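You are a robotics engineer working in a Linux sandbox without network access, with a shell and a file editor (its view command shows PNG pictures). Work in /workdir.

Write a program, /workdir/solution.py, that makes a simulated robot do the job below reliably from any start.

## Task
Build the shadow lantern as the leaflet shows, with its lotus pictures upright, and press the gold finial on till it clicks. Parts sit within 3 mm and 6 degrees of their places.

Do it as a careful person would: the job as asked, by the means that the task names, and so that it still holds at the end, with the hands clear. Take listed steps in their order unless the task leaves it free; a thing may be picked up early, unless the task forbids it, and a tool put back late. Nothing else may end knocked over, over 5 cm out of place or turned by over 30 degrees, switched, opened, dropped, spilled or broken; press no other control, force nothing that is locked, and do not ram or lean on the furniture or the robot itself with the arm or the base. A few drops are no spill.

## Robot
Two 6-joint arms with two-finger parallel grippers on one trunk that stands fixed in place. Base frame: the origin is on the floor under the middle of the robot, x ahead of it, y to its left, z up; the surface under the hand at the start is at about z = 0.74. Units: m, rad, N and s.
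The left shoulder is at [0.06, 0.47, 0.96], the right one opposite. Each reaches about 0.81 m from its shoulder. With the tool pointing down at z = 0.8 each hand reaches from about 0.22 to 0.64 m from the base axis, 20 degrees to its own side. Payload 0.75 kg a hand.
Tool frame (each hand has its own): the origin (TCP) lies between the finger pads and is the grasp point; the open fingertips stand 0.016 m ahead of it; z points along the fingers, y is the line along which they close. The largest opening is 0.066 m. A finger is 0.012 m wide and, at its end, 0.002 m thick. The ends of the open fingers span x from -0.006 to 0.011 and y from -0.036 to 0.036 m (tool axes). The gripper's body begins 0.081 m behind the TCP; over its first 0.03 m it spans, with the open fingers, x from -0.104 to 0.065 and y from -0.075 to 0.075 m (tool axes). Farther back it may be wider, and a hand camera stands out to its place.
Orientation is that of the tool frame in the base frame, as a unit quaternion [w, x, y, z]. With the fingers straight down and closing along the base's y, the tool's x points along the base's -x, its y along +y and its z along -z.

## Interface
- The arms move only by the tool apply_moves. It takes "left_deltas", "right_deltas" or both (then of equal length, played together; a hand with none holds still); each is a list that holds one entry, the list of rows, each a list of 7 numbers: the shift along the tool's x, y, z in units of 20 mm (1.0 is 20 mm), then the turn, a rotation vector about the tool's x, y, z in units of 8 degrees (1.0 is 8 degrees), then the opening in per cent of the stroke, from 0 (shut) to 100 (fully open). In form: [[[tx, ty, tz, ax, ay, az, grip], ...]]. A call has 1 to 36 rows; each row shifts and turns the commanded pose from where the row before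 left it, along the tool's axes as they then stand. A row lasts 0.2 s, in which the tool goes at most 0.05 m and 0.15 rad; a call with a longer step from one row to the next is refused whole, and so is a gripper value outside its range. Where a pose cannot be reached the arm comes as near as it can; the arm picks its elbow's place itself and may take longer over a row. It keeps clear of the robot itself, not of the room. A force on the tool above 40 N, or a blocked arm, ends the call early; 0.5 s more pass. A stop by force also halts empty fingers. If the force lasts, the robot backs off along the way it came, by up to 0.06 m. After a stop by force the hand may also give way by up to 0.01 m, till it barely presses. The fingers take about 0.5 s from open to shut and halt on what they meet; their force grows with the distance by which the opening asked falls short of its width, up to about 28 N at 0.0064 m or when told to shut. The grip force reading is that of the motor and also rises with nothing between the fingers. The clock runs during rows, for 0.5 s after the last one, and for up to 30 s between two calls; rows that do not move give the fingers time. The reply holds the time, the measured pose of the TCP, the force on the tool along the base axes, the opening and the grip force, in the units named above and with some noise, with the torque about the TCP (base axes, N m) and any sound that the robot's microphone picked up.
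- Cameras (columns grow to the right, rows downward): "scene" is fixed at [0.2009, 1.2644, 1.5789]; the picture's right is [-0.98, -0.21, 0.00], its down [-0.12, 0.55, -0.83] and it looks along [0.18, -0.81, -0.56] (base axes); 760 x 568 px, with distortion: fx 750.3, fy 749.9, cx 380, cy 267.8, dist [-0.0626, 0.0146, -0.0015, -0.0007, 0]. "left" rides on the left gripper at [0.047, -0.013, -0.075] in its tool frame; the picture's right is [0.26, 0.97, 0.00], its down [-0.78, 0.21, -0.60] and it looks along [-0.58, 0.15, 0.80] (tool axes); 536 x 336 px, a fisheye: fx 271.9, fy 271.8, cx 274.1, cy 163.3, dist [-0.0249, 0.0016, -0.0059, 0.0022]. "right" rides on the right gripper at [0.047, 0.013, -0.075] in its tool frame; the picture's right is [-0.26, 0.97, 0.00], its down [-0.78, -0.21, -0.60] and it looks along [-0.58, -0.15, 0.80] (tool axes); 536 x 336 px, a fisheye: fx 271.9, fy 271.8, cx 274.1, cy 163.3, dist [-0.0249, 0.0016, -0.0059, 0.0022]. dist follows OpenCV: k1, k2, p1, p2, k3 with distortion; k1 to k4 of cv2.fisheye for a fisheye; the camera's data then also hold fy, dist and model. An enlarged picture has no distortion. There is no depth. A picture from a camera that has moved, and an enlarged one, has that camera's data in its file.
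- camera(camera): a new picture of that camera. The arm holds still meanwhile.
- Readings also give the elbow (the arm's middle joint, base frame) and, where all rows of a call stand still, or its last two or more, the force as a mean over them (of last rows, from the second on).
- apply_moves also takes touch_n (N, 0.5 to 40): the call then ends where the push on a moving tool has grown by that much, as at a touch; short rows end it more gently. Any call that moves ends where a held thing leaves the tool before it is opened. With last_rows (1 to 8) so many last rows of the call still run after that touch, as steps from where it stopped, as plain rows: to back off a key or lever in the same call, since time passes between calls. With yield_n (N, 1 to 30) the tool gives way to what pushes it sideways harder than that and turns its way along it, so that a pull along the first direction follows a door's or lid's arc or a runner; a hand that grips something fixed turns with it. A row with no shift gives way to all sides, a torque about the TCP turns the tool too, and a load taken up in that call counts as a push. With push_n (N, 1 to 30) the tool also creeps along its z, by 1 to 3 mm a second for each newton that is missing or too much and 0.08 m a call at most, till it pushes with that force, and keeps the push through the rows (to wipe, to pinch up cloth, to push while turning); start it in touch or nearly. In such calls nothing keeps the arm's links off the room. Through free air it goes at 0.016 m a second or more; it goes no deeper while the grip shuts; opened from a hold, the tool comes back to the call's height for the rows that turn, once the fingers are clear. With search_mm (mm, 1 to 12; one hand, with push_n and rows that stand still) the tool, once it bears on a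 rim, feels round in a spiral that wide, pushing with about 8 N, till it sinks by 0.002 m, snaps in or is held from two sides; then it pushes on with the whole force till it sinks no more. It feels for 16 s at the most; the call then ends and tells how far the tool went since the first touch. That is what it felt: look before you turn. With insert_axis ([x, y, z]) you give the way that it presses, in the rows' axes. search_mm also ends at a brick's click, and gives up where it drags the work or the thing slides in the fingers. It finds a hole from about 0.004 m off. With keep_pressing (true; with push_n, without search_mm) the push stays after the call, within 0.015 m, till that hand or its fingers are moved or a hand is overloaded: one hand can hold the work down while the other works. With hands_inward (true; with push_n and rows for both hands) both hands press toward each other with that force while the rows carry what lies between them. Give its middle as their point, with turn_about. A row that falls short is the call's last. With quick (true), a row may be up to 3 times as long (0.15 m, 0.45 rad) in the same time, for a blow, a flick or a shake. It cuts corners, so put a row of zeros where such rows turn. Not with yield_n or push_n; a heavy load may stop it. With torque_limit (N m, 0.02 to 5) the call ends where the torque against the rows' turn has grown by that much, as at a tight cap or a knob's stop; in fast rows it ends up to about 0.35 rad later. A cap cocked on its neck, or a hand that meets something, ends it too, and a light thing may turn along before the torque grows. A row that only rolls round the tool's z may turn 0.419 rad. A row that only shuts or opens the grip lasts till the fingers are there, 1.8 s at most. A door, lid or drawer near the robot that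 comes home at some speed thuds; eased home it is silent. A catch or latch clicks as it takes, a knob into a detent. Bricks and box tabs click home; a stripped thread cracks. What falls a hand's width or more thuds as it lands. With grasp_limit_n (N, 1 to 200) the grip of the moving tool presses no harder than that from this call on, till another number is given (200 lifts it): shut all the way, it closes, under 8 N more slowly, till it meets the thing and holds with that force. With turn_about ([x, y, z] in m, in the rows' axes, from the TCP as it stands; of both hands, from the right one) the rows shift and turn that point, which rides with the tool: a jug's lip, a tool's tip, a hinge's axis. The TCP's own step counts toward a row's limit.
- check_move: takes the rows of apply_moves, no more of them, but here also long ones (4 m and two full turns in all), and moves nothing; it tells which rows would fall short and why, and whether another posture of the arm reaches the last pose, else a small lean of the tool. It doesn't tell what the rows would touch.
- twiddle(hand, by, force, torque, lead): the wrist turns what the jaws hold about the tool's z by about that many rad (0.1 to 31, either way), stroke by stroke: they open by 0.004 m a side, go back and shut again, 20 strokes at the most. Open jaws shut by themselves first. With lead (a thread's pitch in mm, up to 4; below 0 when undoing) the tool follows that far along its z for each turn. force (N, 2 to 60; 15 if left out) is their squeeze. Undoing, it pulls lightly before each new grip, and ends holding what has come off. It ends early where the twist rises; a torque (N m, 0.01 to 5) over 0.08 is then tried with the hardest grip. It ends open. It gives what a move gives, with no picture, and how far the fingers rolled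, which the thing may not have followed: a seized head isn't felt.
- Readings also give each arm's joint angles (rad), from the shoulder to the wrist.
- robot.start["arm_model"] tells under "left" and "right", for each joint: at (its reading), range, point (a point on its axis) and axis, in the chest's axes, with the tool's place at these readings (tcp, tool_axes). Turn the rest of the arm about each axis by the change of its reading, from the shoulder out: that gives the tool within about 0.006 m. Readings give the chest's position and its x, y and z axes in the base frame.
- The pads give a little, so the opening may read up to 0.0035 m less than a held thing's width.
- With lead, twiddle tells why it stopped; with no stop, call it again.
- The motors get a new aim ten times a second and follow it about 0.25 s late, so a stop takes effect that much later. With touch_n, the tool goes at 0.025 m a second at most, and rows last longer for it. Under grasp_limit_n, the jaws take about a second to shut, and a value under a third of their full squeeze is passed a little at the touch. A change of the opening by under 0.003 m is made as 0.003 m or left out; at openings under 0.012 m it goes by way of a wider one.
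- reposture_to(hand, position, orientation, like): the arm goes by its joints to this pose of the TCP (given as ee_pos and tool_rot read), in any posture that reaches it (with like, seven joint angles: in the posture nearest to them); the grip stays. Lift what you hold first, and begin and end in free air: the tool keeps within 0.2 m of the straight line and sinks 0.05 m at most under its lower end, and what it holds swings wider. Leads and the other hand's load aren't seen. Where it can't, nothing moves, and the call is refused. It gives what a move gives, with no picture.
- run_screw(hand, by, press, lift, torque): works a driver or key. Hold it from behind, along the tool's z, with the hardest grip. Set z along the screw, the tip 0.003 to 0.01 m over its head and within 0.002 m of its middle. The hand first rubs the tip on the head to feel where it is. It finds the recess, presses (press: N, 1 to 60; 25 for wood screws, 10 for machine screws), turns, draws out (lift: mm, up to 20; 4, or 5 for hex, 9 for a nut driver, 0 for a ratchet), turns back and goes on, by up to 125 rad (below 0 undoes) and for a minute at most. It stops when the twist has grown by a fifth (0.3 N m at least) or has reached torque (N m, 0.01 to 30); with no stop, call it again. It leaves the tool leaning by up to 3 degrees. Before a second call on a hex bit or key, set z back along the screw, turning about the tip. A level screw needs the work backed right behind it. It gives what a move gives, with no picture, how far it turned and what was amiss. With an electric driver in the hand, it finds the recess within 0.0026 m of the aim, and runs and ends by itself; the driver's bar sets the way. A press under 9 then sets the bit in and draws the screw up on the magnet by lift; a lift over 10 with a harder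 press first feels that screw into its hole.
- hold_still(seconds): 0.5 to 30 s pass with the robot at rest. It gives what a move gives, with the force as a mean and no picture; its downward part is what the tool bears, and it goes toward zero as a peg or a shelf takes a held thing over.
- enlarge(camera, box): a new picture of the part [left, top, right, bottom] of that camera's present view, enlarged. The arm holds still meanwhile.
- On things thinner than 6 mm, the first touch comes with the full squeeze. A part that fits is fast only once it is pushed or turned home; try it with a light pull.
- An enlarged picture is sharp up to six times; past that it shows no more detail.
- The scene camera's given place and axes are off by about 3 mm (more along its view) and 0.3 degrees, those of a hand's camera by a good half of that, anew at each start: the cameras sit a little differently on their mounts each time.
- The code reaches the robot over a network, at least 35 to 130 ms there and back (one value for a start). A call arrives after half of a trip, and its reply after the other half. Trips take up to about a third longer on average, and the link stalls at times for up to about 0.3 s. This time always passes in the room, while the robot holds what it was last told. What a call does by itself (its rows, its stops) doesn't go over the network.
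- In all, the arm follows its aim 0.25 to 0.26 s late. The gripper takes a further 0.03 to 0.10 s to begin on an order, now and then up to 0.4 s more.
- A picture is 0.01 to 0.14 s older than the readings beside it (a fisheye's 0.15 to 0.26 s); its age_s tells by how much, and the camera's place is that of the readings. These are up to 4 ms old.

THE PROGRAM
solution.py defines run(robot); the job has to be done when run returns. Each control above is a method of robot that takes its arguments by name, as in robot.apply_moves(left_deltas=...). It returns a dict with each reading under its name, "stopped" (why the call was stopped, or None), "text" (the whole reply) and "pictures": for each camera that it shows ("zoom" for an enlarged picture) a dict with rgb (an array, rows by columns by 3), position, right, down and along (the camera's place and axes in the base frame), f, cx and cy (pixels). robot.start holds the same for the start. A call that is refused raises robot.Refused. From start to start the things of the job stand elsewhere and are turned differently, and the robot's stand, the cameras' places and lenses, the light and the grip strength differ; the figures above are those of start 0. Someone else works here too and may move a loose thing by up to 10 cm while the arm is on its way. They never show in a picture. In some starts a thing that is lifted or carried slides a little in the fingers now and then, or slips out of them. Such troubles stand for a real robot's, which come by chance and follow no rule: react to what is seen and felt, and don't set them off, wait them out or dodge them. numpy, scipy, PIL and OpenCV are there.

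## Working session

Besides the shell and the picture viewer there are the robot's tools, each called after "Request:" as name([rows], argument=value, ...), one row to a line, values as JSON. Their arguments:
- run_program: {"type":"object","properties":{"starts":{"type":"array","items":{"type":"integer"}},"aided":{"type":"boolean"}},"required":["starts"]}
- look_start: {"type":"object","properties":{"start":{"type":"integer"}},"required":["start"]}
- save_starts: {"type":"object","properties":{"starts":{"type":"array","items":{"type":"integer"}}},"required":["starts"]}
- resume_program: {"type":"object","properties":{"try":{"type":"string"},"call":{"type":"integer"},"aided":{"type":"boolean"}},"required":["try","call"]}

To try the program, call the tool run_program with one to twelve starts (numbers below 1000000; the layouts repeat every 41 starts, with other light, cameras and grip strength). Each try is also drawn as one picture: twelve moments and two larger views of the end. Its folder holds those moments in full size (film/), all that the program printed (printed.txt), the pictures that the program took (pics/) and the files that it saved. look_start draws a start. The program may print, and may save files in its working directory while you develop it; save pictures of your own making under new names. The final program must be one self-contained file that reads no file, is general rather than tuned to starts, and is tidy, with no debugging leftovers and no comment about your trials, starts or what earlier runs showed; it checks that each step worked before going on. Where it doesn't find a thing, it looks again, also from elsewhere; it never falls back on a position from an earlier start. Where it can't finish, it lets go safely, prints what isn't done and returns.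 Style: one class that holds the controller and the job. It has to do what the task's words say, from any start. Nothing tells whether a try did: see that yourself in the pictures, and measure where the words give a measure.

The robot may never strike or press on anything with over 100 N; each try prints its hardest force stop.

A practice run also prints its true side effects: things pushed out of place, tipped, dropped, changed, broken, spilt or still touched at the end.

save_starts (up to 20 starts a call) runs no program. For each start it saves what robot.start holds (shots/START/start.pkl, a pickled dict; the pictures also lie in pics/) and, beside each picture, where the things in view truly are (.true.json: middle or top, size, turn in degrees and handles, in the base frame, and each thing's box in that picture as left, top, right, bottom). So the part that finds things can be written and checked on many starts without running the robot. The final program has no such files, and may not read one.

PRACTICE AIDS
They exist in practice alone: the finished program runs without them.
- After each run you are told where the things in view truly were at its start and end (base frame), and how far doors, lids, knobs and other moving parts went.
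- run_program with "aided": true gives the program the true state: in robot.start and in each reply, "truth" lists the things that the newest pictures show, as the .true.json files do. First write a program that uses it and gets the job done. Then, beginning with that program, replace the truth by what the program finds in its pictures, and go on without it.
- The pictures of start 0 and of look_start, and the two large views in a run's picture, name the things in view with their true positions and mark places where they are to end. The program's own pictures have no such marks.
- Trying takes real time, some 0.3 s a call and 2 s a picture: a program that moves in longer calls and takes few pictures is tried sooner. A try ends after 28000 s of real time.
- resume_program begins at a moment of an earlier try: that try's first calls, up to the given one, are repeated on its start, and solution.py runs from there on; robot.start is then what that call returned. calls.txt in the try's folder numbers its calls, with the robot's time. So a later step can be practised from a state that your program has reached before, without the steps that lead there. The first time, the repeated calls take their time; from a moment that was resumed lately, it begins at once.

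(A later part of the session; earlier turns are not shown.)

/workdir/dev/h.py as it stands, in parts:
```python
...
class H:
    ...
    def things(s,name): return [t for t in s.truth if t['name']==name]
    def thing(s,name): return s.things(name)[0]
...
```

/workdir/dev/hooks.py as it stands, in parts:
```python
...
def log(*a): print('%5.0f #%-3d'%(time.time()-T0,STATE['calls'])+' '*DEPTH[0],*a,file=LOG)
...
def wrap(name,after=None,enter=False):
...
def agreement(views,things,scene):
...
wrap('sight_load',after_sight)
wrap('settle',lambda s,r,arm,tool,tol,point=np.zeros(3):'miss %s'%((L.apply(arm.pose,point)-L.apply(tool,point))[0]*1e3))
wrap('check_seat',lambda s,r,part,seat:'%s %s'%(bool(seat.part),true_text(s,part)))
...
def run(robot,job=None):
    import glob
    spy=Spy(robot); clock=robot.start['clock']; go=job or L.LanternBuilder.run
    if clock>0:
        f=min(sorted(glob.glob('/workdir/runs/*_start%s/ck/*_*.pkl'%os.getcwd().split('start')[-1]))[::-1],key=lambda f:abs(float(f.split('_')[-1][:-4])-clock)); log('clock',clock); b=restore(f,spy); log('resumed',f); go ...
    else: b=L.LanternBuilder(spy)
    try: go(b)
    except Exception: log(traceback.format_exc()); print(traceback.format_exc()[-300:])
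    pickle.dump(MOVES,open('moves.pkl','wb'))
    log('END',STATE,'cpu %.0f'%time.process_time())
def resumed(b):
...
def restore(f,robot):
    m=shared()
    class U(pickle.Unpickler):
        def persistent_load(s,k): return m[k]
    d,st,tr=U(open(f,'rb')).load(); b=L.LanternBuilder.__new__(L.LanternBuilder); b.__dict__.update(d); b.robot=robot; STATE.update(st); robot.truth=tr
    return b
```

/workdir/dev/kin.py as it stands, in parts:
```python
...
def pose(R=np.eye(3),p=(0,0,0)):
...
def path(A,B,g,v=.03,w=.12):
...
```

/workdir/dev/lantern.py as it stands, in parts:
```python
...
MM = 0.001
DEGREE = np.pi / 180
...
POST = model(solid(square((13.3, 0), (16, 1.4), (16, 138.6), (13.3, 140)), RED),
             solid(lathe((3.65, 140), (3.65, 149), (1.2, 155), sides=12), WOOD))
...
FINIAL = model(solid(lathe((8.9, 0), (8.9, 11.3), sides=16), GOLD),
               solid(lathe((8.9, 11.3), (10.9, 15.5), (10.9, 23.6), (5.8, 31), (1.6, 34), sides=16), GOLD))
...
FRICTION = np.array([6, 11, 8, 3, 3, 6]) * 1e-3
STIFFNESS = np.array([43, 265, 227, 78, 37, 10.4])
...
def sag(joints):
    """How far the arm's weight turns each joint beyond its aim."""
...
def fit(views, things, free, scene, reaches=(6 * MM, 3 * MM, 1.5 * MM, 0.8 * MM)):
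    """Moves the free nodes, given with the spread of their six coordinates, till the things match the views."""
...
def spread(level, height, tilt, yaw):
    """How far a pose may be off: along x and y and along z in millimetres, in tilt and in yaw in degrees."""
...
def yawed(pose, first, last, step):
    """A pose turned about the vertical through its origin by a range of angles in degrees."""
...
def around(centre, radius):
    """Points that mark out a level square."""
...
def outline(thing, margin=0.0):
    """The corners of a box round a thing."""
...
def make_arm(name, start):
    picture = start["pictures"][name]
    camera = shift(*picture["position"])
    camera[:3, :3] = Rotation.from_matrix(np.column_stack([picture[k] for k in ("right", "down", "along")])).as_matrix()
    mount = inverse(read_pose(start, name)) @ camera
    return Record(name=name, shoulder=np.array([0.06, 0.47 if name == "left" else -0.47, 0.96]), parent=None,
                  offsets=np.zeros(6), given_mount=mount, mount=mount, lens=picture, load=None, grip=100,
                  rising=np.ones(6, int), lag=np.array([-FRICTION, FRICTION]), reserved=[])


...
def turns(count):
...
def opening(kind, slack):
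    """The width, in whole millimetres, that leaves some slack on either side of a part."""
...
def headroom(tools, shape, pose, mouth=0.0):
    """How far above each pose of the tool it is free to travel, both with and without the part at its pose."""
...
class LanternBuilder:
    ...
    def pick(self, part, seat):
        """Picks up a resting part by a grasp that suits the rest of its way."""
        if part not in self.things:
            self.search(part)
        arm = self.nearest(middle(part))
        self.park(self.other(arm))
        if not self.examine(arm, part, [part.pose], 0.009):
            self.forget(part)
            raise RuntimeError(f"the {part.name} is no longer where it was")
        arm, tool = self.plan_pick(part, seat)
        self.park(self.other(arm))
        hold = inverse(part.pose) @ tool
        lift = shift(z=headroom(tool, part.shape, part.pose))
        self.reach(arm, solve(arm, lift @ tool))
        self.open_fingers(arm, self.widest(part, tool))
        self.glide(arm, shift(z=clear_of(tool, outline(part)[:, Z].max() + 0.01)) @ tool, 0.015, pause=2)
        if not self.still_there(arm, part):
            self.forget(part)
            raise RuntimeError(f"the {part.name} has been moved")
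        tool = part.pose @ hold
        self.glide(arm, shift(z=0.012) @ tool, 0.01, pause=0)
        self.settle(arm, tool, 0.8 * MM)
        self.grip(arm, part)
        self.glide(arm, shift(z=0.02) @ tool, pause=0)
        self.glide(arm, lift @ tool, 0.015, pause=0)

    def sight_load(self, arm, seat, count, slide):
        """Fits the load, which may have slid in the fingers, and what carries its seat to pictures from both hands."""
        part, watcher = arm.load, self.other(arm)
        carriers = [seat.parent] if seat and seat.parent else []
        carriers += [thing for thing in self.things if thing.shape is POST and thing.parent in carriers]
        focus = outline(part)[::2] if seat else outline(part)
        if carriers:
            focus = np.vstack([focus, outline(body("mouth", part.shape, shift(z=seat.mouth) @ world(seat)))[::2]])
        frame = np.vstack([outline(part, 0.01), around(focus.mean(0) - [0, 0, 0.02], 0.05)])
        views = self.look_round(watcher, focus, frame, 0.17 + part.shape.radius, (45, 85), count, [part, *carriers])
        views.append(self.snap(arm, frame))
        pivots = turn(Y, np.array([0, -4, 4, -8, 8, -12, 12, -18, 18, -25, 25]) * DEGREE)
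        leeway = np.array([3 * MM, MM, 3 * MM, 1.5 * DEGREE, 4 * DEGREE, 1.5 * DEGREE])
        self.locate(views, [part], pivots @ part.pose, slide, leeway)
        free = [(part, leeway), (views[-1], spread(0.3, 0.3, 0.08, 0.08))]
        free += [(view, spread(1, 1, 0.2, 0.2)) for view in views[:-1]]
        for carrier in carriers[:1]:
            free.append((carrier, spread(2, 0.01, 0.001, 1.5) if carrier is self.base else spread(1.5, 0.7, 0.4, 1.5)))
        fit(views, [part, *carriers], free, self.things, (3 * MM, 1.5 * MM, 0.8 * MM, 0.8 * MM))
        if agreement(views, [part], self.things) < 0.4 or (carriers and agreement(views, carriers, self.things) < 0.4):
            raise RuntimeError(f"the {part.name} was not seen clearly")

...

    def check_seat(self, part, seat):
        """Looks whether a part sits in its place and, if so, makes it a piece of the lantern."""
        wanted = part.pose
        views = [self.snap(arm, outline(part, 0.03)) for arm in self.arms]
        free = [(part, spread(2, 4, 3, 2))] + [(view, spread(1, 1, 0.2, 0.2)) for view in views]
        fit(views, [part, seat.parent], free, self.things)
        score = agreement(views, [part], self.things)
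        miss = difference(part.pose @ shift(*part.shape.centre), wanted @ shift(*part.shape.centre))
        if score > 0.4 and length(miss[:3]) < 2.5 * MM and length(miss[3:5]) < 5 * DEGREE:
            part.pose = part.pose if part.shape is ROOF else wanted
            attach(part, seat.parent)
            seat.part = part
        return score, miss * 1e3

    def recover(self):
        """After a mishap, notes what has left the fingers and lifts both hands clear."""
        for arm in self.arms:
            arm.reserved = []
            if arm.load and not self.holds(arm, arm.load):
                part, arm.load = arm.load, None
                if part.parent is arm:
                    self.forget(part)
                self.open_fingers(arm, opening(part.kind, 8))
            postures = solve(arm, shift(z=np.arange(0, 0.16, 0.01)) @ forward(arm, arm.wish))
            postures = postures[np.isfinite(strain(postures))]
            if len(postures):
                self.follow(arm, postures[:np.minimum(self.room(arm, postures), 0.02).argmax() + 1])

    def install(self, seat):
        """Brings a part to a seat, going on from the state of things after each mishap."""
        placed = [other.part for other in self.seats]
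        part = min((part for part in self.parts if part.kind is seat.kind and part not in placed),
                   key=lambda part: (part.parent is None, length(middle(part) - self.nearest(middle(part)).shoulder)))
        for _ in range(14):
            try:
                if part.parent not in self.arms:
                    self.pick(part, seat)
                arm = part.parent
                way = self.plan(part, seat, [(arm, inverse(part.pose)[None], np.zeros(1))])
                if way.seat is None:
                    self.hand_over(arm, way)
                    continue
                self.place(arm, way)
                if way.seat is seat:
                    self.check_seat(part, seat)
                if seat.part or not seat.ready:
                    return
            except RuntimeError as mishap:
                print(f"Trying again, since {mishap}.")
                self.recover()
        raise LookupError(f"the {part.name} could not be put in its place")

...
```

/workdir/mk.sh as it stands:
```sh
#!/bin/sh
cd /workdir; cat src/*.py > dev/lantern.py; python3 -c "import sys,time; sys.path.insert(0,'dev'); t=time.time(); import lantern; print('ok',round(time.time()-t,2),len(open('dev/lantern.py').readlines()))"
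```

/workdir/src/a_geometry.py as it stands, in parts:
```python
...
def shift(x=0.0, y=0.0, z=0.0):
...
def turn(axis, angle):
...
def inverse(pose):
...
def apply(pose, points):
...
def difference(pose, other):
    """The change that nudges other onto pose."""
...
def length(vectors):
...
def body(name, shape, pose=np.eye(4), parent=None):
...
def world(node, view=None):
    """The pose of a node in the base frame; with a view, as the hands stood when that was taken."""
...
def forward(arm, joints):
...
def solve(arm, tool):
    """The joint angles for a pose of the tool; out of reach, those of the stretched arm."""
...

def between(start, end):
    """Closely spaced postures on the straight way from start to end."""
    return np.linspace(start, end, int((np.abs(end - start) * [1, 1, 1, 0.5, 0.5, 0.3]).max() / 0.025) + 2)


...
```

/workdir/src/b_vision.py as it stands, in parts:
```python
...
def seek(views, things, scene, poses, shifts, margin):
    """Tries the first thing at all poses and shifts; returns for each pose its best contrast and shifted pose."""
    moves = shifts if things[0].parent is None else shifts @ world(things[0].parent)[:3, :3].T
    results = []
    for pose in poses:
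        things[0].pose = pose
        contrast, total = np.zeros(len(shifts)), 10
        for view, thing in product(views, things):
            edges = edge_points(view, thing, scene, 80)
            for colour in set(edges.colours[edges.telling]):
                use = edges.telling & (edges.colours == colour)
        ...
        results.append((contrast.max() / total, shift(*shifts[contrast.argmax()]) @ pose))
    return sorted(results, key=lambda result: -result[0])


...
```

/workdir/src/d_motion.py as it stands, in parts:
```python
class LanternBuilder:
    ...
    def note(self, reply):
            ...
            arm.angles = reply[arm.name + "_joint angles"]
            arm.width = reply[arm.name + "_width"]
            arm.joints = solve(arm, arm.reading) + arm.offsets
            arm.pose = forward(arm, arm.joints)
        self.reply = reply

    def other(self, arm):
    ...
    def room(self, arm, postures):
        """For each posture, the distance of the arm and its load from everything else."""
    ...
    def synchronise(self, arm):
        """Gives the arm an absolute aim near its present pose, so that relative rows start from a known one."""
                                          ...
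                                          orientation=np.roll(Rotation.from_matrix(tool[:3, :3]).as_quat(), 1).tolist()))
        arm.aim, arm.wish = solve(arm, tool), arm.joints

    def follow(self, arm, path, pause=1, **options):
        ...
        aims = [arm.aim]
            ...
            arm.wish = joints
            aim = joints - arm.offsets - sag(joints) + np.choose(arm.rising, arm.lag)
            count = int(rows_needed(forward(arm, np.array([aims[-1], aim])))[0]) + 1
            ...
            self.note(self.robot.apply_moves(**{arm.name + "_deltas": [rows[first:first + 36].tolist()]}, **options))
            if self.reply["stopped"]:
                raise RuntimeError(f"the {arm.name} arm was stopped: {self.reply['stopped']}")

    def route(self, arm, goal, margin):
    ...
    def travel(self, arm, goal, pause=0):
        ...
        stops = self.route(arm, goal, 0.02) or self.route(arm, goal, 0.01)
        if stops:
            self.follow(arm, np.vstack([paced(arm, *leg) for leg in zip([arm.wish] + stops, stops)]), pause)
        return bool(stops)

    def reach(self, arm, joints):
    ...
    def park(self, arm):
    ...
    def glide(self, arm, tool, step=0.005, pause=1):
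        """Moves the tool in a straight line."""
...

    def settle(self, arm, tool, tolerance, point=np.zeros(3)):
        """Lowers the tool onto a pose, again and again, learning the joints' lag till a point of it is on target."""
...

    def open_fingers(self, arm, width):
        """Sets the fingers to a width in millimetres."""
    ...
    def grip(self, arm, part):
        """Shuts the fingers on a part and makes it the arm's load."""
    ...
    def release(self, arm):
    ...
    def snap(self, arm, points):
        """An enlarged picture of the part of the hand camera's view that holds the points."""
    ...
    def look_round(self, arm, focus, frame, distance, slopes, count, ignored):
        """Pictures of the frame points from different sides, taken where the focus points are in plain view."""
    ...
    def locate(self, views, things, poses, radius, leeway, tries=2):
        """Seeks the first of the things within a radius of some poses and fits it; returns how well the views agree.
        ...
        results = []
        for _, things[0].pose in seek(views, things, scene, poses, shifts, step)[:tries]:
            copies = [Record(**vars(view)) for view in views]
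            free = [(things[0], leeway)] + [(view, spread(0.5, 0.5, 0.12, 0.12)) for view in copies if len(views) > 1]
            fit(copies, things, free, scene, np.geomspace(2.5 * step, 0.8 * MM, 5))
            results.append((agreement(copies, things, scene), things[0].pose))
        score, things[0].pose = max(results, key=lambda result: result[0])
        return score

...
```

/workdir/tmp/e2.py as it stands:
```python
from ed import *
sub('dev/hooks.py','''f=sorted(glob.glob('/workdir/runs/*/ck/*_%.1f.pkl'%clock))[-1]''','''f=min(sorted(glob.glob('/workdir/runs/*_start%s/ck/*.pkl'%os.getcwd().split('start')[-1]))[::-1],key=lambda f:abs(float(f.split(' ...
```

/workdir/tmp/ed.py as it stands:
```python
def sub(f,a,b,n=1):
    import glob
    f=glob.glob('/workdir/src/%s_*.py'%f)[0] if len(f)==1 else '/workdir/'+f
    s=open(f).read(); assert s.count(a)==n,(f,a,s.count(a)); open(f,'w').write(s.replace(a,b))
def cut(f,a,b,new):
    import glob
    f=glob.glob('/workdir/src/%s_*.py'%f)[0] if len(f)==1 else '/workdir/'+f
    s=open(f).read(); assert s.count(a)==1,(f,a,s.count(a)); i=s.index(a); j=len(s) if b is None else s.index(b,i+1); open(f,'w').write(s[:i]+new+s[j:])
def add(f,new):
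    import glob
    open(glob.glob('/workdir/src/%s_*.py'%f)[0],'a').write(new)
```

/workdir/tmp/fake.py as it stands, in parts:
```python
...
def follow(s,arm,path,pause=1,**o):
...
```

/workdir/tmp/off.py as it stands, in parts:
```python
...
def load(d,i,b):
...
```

View /workdir/tmp/m.png

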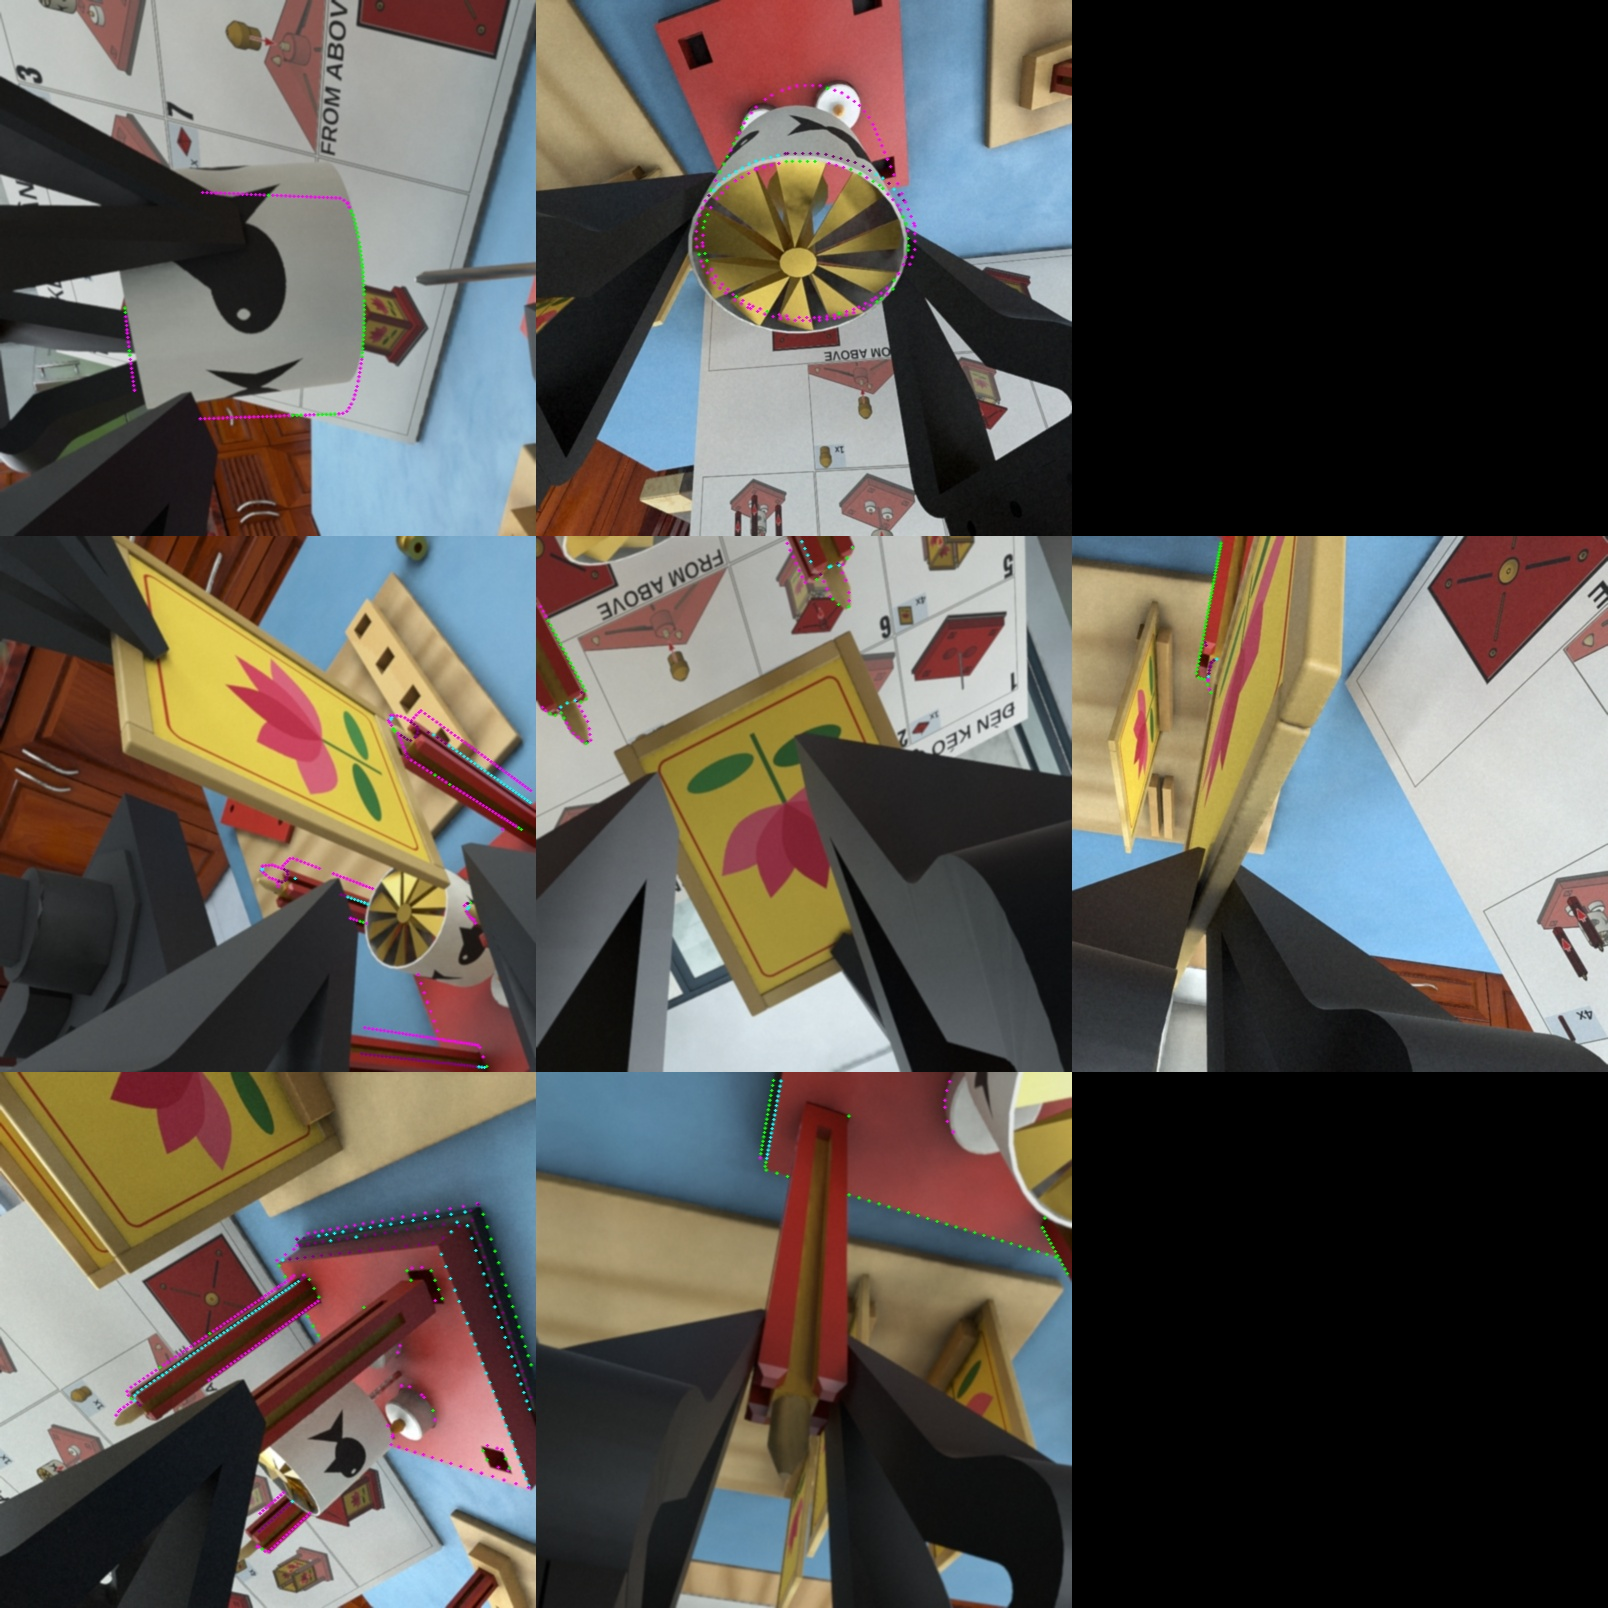

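```bash
cd /workdir && cp -r src tmp/src_023 && cd tmp && cat > e3.py <<'E'
from ed import *
# kinematics helper
sub('a','''def between(start, end):''','''def yielding(arm, joints, point, forces):
    """For each force, the change of the joints' aims by which a point of the tool pushes with it."""
    places = apply(forward(arm, joints + 1e-4 * np.eye(7, 6, -1)), point)[:, 0]
    return forces @ (places[1:] - places[0]).T / 1e-4 / STIFFNESS


def between(start, end):''')
sub('c','lag=np.array([-FRICTION, FRICTION]), reserved=[])','lag=np.zeros((2, 6)), reserved=[], stopped=False)')
sub('d','''            arm.width = reply[arm.name + "_width"]
''','''            arm.width = reply[arm.name + "_width"]
            arm.push = reply[arm.name + "_contact_force"][Z]
''')
sub('d','''aim = joints - arm.offsets - sag(joints) + np.choose(arm.rising, arm.lag)''',
 '''aim = joints - arm.offsets - sag(joints) + np.choose(arm.rising, arm.lag + [-FRICTION, FRICTION])''')
sub('d','''            if self.reply["stopped"]:
                raise''','''            if self.reply["stopped"]:
                arm.aim, arm.wish, arm.stopped = arm.joints - arm.offsets - sag(arm.joints), arm.joints, True
                raise''')
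sub('d','''        arm.aim, arm.wish = solve(arm, tool), arm.joints
''','''        arm.aim, arm.wish, arm.stopped = solve(arm, tool), arm.joints, False
''')
sub('d','''        if stops:
            self.follow(''','''        if stops:
            arm.lag[:] = 0
            self.follow(''')
cut('d','    def settle(','    def open_fingers','''    def learn(self, arm, gain):
        """Corrects the lag of the joints, for the way each last turned, by a share of their present miss."""
        arm.lag[arm.rising, range(6)] += gain * (arm.wish - arm.joints)
        arm.lag = np.clip(arm.lag, -0.025, 0.025)

    def settle(self, arm, tool, start, point=np.zeros(3), least=1):
        """Strokes the tool from start to a pose at least so many times, till a point of it arrives on target."""
        goal = solve(arm, tool)
        back = solve(arm, start) - goal
        back = np.copysign(np.maximum(np.abs(back), 0.6 * FRICTION), back)
        for stroke in range(6):
            self.follow(arm, goal + np.outer([1, 1, 0.75, 0.5, 0.25, 0], back), pause=3)
            self.learn(arm, 1 / (1.3 + stroke))
            if stroke + 1 >= least and length((apply(arm.pose, point) - apply(tool, point)) * [1, 1, 0.5]) < 1.1 * MM:
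                break

    def wiggle(self, arm):
        """Presses the foot of the load gently to all sides, so that it slides off a chamfer."""
        forces = np.vstack([0.6 * turns(8)[[*range(8), 0], :3, X], np.zeros(3)])
        self.follow(arm, arm.wish + yielding(arm, arm.wish, arm.load.pose[:3, 3], forces), pause=3)

    def lower(self, arm, tool, step):
        """Lowers the tool to a pose step by step, wiggling where the load is held up; tells whether it got there."""
        free, wiggles = arm.push, 0
        for _ in range(40):
            height, held_up = arm.pose[Z, 3] - tool[Z, 3], arm.push > free + 3
            if height < (3 if held_up else 1.5) * MM or (held_up and wiggles):
                break
            if held_up:
                self.wiggle(arm)
            else:
                self.learn(arm, 0.4 * (not wiggles))
                self.glide(arm, shift(z=max(height - step, -MM)) @ tool, 0.004, pause=3)
            wiggles = int(held_up)
        return height < 3 * MM

''')
sub('d','''        for _, things[0].pose in seek(views, things, scene, poses, shifts, step)[:tries]:
''','''        for bonus, things[0].pose in [(0.05, poses[0])] + [(0, pose) for pose in found[:tries]]:
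''')
sub('d','''        results = []
        for bonus,''','''        found, results = seek(views, things, scene, poses, shifts, step), []
        for bonus,''')
sub('d','''            results.append((agreement(copies, things, scene), things[0].pose))
        score, things[0].pose = max(results, key=lambda result: result[0])
        return score''','''            results.append((agreement(copies, things, scene), bonus, things[0].pose))
        score, _, things[0].pose = max(results, key=lambda result: result[0] + result[1])
        return score''')
sub('b','''returns for each pose its best contrast and shifted pose."""''','''returns the poses, each at its best shift, best first."""''')
sub('b','''    return sorted(results, key=lambda result: -result[0])''','''    return [pose for _, pose in sorted(results, key=lambda result: -result[0])]''')
sub('g','''        self.settle(arm, tool, 0.8 * MM)
        self.grip(arm, part)''','''        self.settle(arm, tool, shift(z=0.012) @ tool)
        self.grip(arm, part)''')
cut('g','    def sight_load(','    def check_seat(','''    def sight_load(self, arm, seat, count):
        """Fits the load, which may have slid in the fingers, and what carries its seat to pictures from both hands,
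        the other of which looks from so many new sides; tells whether they were seen clearly."""
        part, watcher = arm.load, self.other(arm)
        carriers = [seat.parent] if seat and seat.parent else []
        carriers += [thing for thing in self.things if thing.shape is POST and thing.parent in carriers]
        focus = outline(part)[::2] if seat else outline(part)
        if carriers:
            focus = np.vstack([focus, outline(body("mouth", part.shape, shift(z=seat.mouth) @ world(seat)))[::2]])
        frame = np.vstack([outline(part, 0.01), around(focus.mean(0) - [0, 0, 0.02], 0.05)])
        views = self.look_round(watcher, focus, frame, 0.17 + part.shape.radius, (45, 85), count, [part, *carriers])
        views = [*(views or [self.snap(watcher, frame)]), self.snap(arm, frame)]
        before = [(node, node.pose) for node in [part, *carriers]]
        pivots = turn(Y, np.array([0, -4, 4, -8, 8, -12, 12, -18, 18, -25, 25]) * DEGREE)
        free = [(part, np.array([3 * MM, MM, 3 * MM, 1.5 * DEGREE, 4 * DEGREE, 1.5 * DEGREE]))]
        for carrier in carriers[:1]:
            free.append((carrier, spread(2, 0.01, 0.001, 1.5) if carrier is self.base else spread(1.5, 0.7, 0.4, 1.5)))
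            self.locate(views, carriers, yawed(carrier.pose, 0, 0, 1) + yawed(carrier.pose, -3, 3, 6), 0.008, free[1][1])
        self.locate(views, [part], pivots @ part.pose, 0.012, free[0][1], 3)
        free += [(view, spread(1, 1, 0.2, 0.2)) for view in views[:-1]] + [(views[-1], spread(0.3, 0.3, 0.08, 0.08))]
        fit(views, [part, *carriers], free, self.things, (2 * MM, 1.2 * MM, 0.8 * MM, 0.8 * MM))
        if all(agreement(views, things, self.things) > 0.45 for things in ([part], carriers) if things):
            return True
        for node, node.pose in before:
            pass
        return False

    def hand_over(self, giver, way):
        """Passes the load to the other hand in the air."""
        part, taker = giver.load, self.other(giver)
        self.park(taker)
        self.reach(giver, solve(giver, way.tool))
        if not self.sight_load(giver, None, 2):
            raise RuntimeError(f"the {part.name} was not seen clearly")
        self.reach(taker, solve(taker, world(part) @ way.take @ shift(z=-0.05)))
        self.open_fingers(taker, opening(part.kind, 8))
        self.glide(taker, world(part) @ way.take @ shift(z=-0.012), 0.01, pause=0)
        self.settle(taker, world(part) @ way.take, world(part) @ way.take @ shift(z=-0.012))
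        self.grip(taker, part)
        self.release(giver)
        self.glide(giver, giver.pose @ shift(z=-0.05), 0.01, pause=0)
        self.park(giver)

    def place(self, arm, way):
        """Puts the load on a seat and lets go of it."""
        part, seat = arm.load, way.seat
        spot = inverse(world(seat)) @ way.tool @ part.pose
        drop = spot[Z, 3] if seat.parent else 0
        spot[:3, 3] = 0

        def tool(height=0.0):
            return shift(z=height) @ world(seat) @ spot @ inverse(part.pose)

        def goes_down(height, step):
            arrived = self.lower(arm, tool(height), step)
            self.sight_load(arm, seat, 0)
            miss = difference(world(part), shift(z=height) @ world(seat) @ spot)
            return arrived and length(miss[:2]) < 3 * MM and miss[Z] < 3.5 * MM and length(miss[3:5]) < 4 * DEGREE

        lift = headroom(tool(), part.shape, world(seat), seat.mouth)
        self.park(self.other(arm))
        self.reach(arm, solve(arm, tool(lift)))
        arm.reserved = solve(arm, tool(np.array([0, lift / 2, lift])))
        clicks = part.shape is FINIAL and seat.parent
        stages = [(max(drop + bool(clicks) * 4 * MM, seat.mouth - 0.028), 0.006)] + [(drop, 0.012)] * (seat.mouth > 0.03)
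        for _ in range(5):
            hover = tool(seat.mouth + 0.017)
            self.glide(arm, hover, 0.008)
            if not self.sight_load(arm, seat, 2):
                raise RuntimeError(f"the {part.name} was not seen clearly")
            if length(difference(tool(seat.mouth + 0.017), hover) / spread(6, 6, 4, 4)) < 1:
                self.settle(arm, tool(seat.mouth + 0.005), tool(seat.mouth + 0.017), part.pose[:3, 3], 2)
                if all(goes_down(*stage) for stage in stages):
                    break
        else:
            raise RuntimeError(f"the {part.name} does not go into its place")
        if clicks:
            self.press(arm, tool())
        top = tool(lift)
        self.release(arm)
        part.pose = world(seat) @ spot
        self.glide(arm, shift(z=0.02) @ forward(arm, arm.wish), pause=0)
        self.glide(arm, top, 0.015, pause=2)
        arm.reserved = []

    def press(self, arm, tool):
        """Presses the load straight down, harder and harder, till it clicks."""
        goal = solve(arm, tool)
        for force in range(4, 41, 4):
            self.follow(arm, [goal + yielding(arm, goal, arm.load.pose[:3, 3], np.array([0, 0, -force]))], pause=2)
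            if "click" in self.reply["text"]:
                break
        self.follow(arm, [goal], pause=2)

''')
sub('g','''        for node, node.pose in before:
            pass
''','''        for node, pose in before:
            node.pose = pose
''')
sub('g','''self.room(arm, postures), 0.02).argmax() + 1])
''','''self.room(arm, postures), 0.02).argmax() + 1])
            if arm.stopped:
                self.synchronise(arm)
''')
sub('g','for _ in range(14):','for _ in range(6):')
sub('dev/hooks.py','''wrap('settle',lambda s,r,arm,tool,tol,point=np.zeros(3):''','''wrap('wiggle',lambda s,r,arm:'push %.1f'%arm.push); wrap('settle',lambda s,r,arm,tool,tol,point=np.zeros(3),*a:''')
sub('dev/hooks.py','''log('END',STATE,'cpu %.0f'%time.process_time())''','''log('END',STATE,'cpu %.0f'%time.process_time(),'rss',__import__('resource').getrusage(0).ru_maxrss//1000)''')
sub('dev/hooks.py','''b.robot=robot; STATE''','''b.robot=robot
    for a in b.arms:
        if not hasattr(a,'stopped'): a.stopped=False; a.lag=a.lag*0; a.push=0
    STATE''')
E
python3 e3.py && cd .. && ./mk.sh && cat > solution.py <<'E'
import sys; sys.path.insert(0,'/workdir/dev')
import hooks
def run(robot): hooks.run(robot)
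E
cat tmp/fake.py | head -60
```

```text
ok 0.45 1482
from off import *
import traceback
TR=pickle.load(open('/workdir/tmp/truths.pkl','rb'))
B=LanternBuilder
def setup(k):
    b=builder(); T=TR[k]; P=list(b.parts); b.things=[]; b.keep_out=LOOSE_THINGS
    for t in T:
        R=turn(Z,np.radians(t['yaw']))@turn(X,np.radians(t['tilt'])); n=t['name']
        def put(x): x.pose=shift(*t['centre'])@R@shift(*-x.shape.centre); b.things.append(x)
        if n=='lantern base': put(b.base); b.base.pose[2,3]=TABLE
        elif 'board' in n:
            x=body(n[8:],BOARD,shift(*t['centre'][:2],TABLE)@R); b.things+=[x,body(n[8:13]+' rack',POST_RACK if 'post' in n else PANEL_RACK,parent=x)]
        elif 'leaflet' not in n:
            p=[p for p in P if p.name[:-2] in n]
            if p: put(p[0]); P.remove(p[0])
    for p in P: b.parts.remove(p); b.seats.remove([s for s in b.seats if s.kind is p.kind][0])
    b.things.append(body('leaflet',LEAFLET,shift(b.base.pose[0,3]+.24,b.base.pose[1,3],TABLE)@turn(Z,-np.pi/2)))
    for a in b.arms: a.joints=a.wish=a.aim=HOME; a.pose=forward(a,HOME); a.width=.066
    b.reply={'text':'click'}; b.rows=0; b.say=[]
    return b
def follow(s,arm,path,pause=1,**o):
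    s.rows+=len(path)+pause+2.5
    if len(path)>1:
        Q=np.array(path); _,fore,tool=links(arm,Q); ign=[arm]+[p for p in s.parts if p.parent is None and p is s.cur]+([s.cur] if s.cur.parent in s.arms else [])
        g=clearance(s.bodies(arm)[2].shape,tool,s.obstacles(*ign)+s.bodies(s.other(arm))).min()
        if g<0.0005: s.say.append('HIT%.0f(%s)'%(g*1e3,sys._getframe(2).f_code.co_name))
        if not np.isfinite(strain(Q)).all(): s.say.append('LIMIT(%s)'%sys._getframe(2).f_code.co_name)
    if len(path): arm.joints=arm.wish=arm.aim=np.array(path[-1]); arm.pose=forward(arm,arm.joints)
    arm.width=arm.grip*STROKE/100 if arm.grip else s.cur.kind.thickness*MM
B.follow=follow; B.snap=lambda s,a,p:Record(name='v'); B.locate=lambda *a,**k:1; L.fit=lambda *a,**k:0; L.agreement=lambda *a:1; B.still_there=lambda *a:True; B.press=lambda *a:0
def w(n,f):
    o=getattr(B,n)
    def g(s,*a,**k): return f(o,s,*a,**k)
    setattr(B,n,g)
def pick(o,s,part,*a): s.cur=part; s.say.append('| '+part.name[:5]); return o(s,part,*a)
w('pick',pick)
def plan(o,s,part,seat,starts):
    r=o(s,part,seat,starts)
    if len(starts)==1 or 1: s.say.append('%s%s%.1f'%(r.arm.name[0].upper(),'' if r.seat is seat else 'h' if r.seat is None else 't',r.cost)) if len(starts)>1 or part.parent else 0
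    return r
w('plan',plan)
def van(o,s,*a,**k):
    r=o(s,*a,**k)
    if not r: s.say.append('NOVIEW')
    return r
w('vantage',van)
def rec(o,s): raise LookupError(str(sys.exc_info()[1]))
w('recover',rec); L.print=lambda *a:0
def one(k):
    t=time.process_time(); b=setup(k); ok='ok'
    try: b.build()
    except LookupError as e: ok='FAIL '+str(e)
    except Exception: ok=traceback.format_exc()
    return '%d %s %.0fs cpu%.0f'%(k,ok,b.rows*.2,time.process_time()-t),b.say
if __name__=='__main__':
    from multiprocessing import Pool
    ks=[int(a) for a in sys.argv[2:]] or list(TR)
    for h,s in Pool(2).imap(one,ks):
        print(h,' '.join(s if sys.argv[1]=='v' else [x for x in s if x[:3] in('HIT','LIM','NOV')]+(s[-4:] if 'ok' not in h else [])),flush=True)
```

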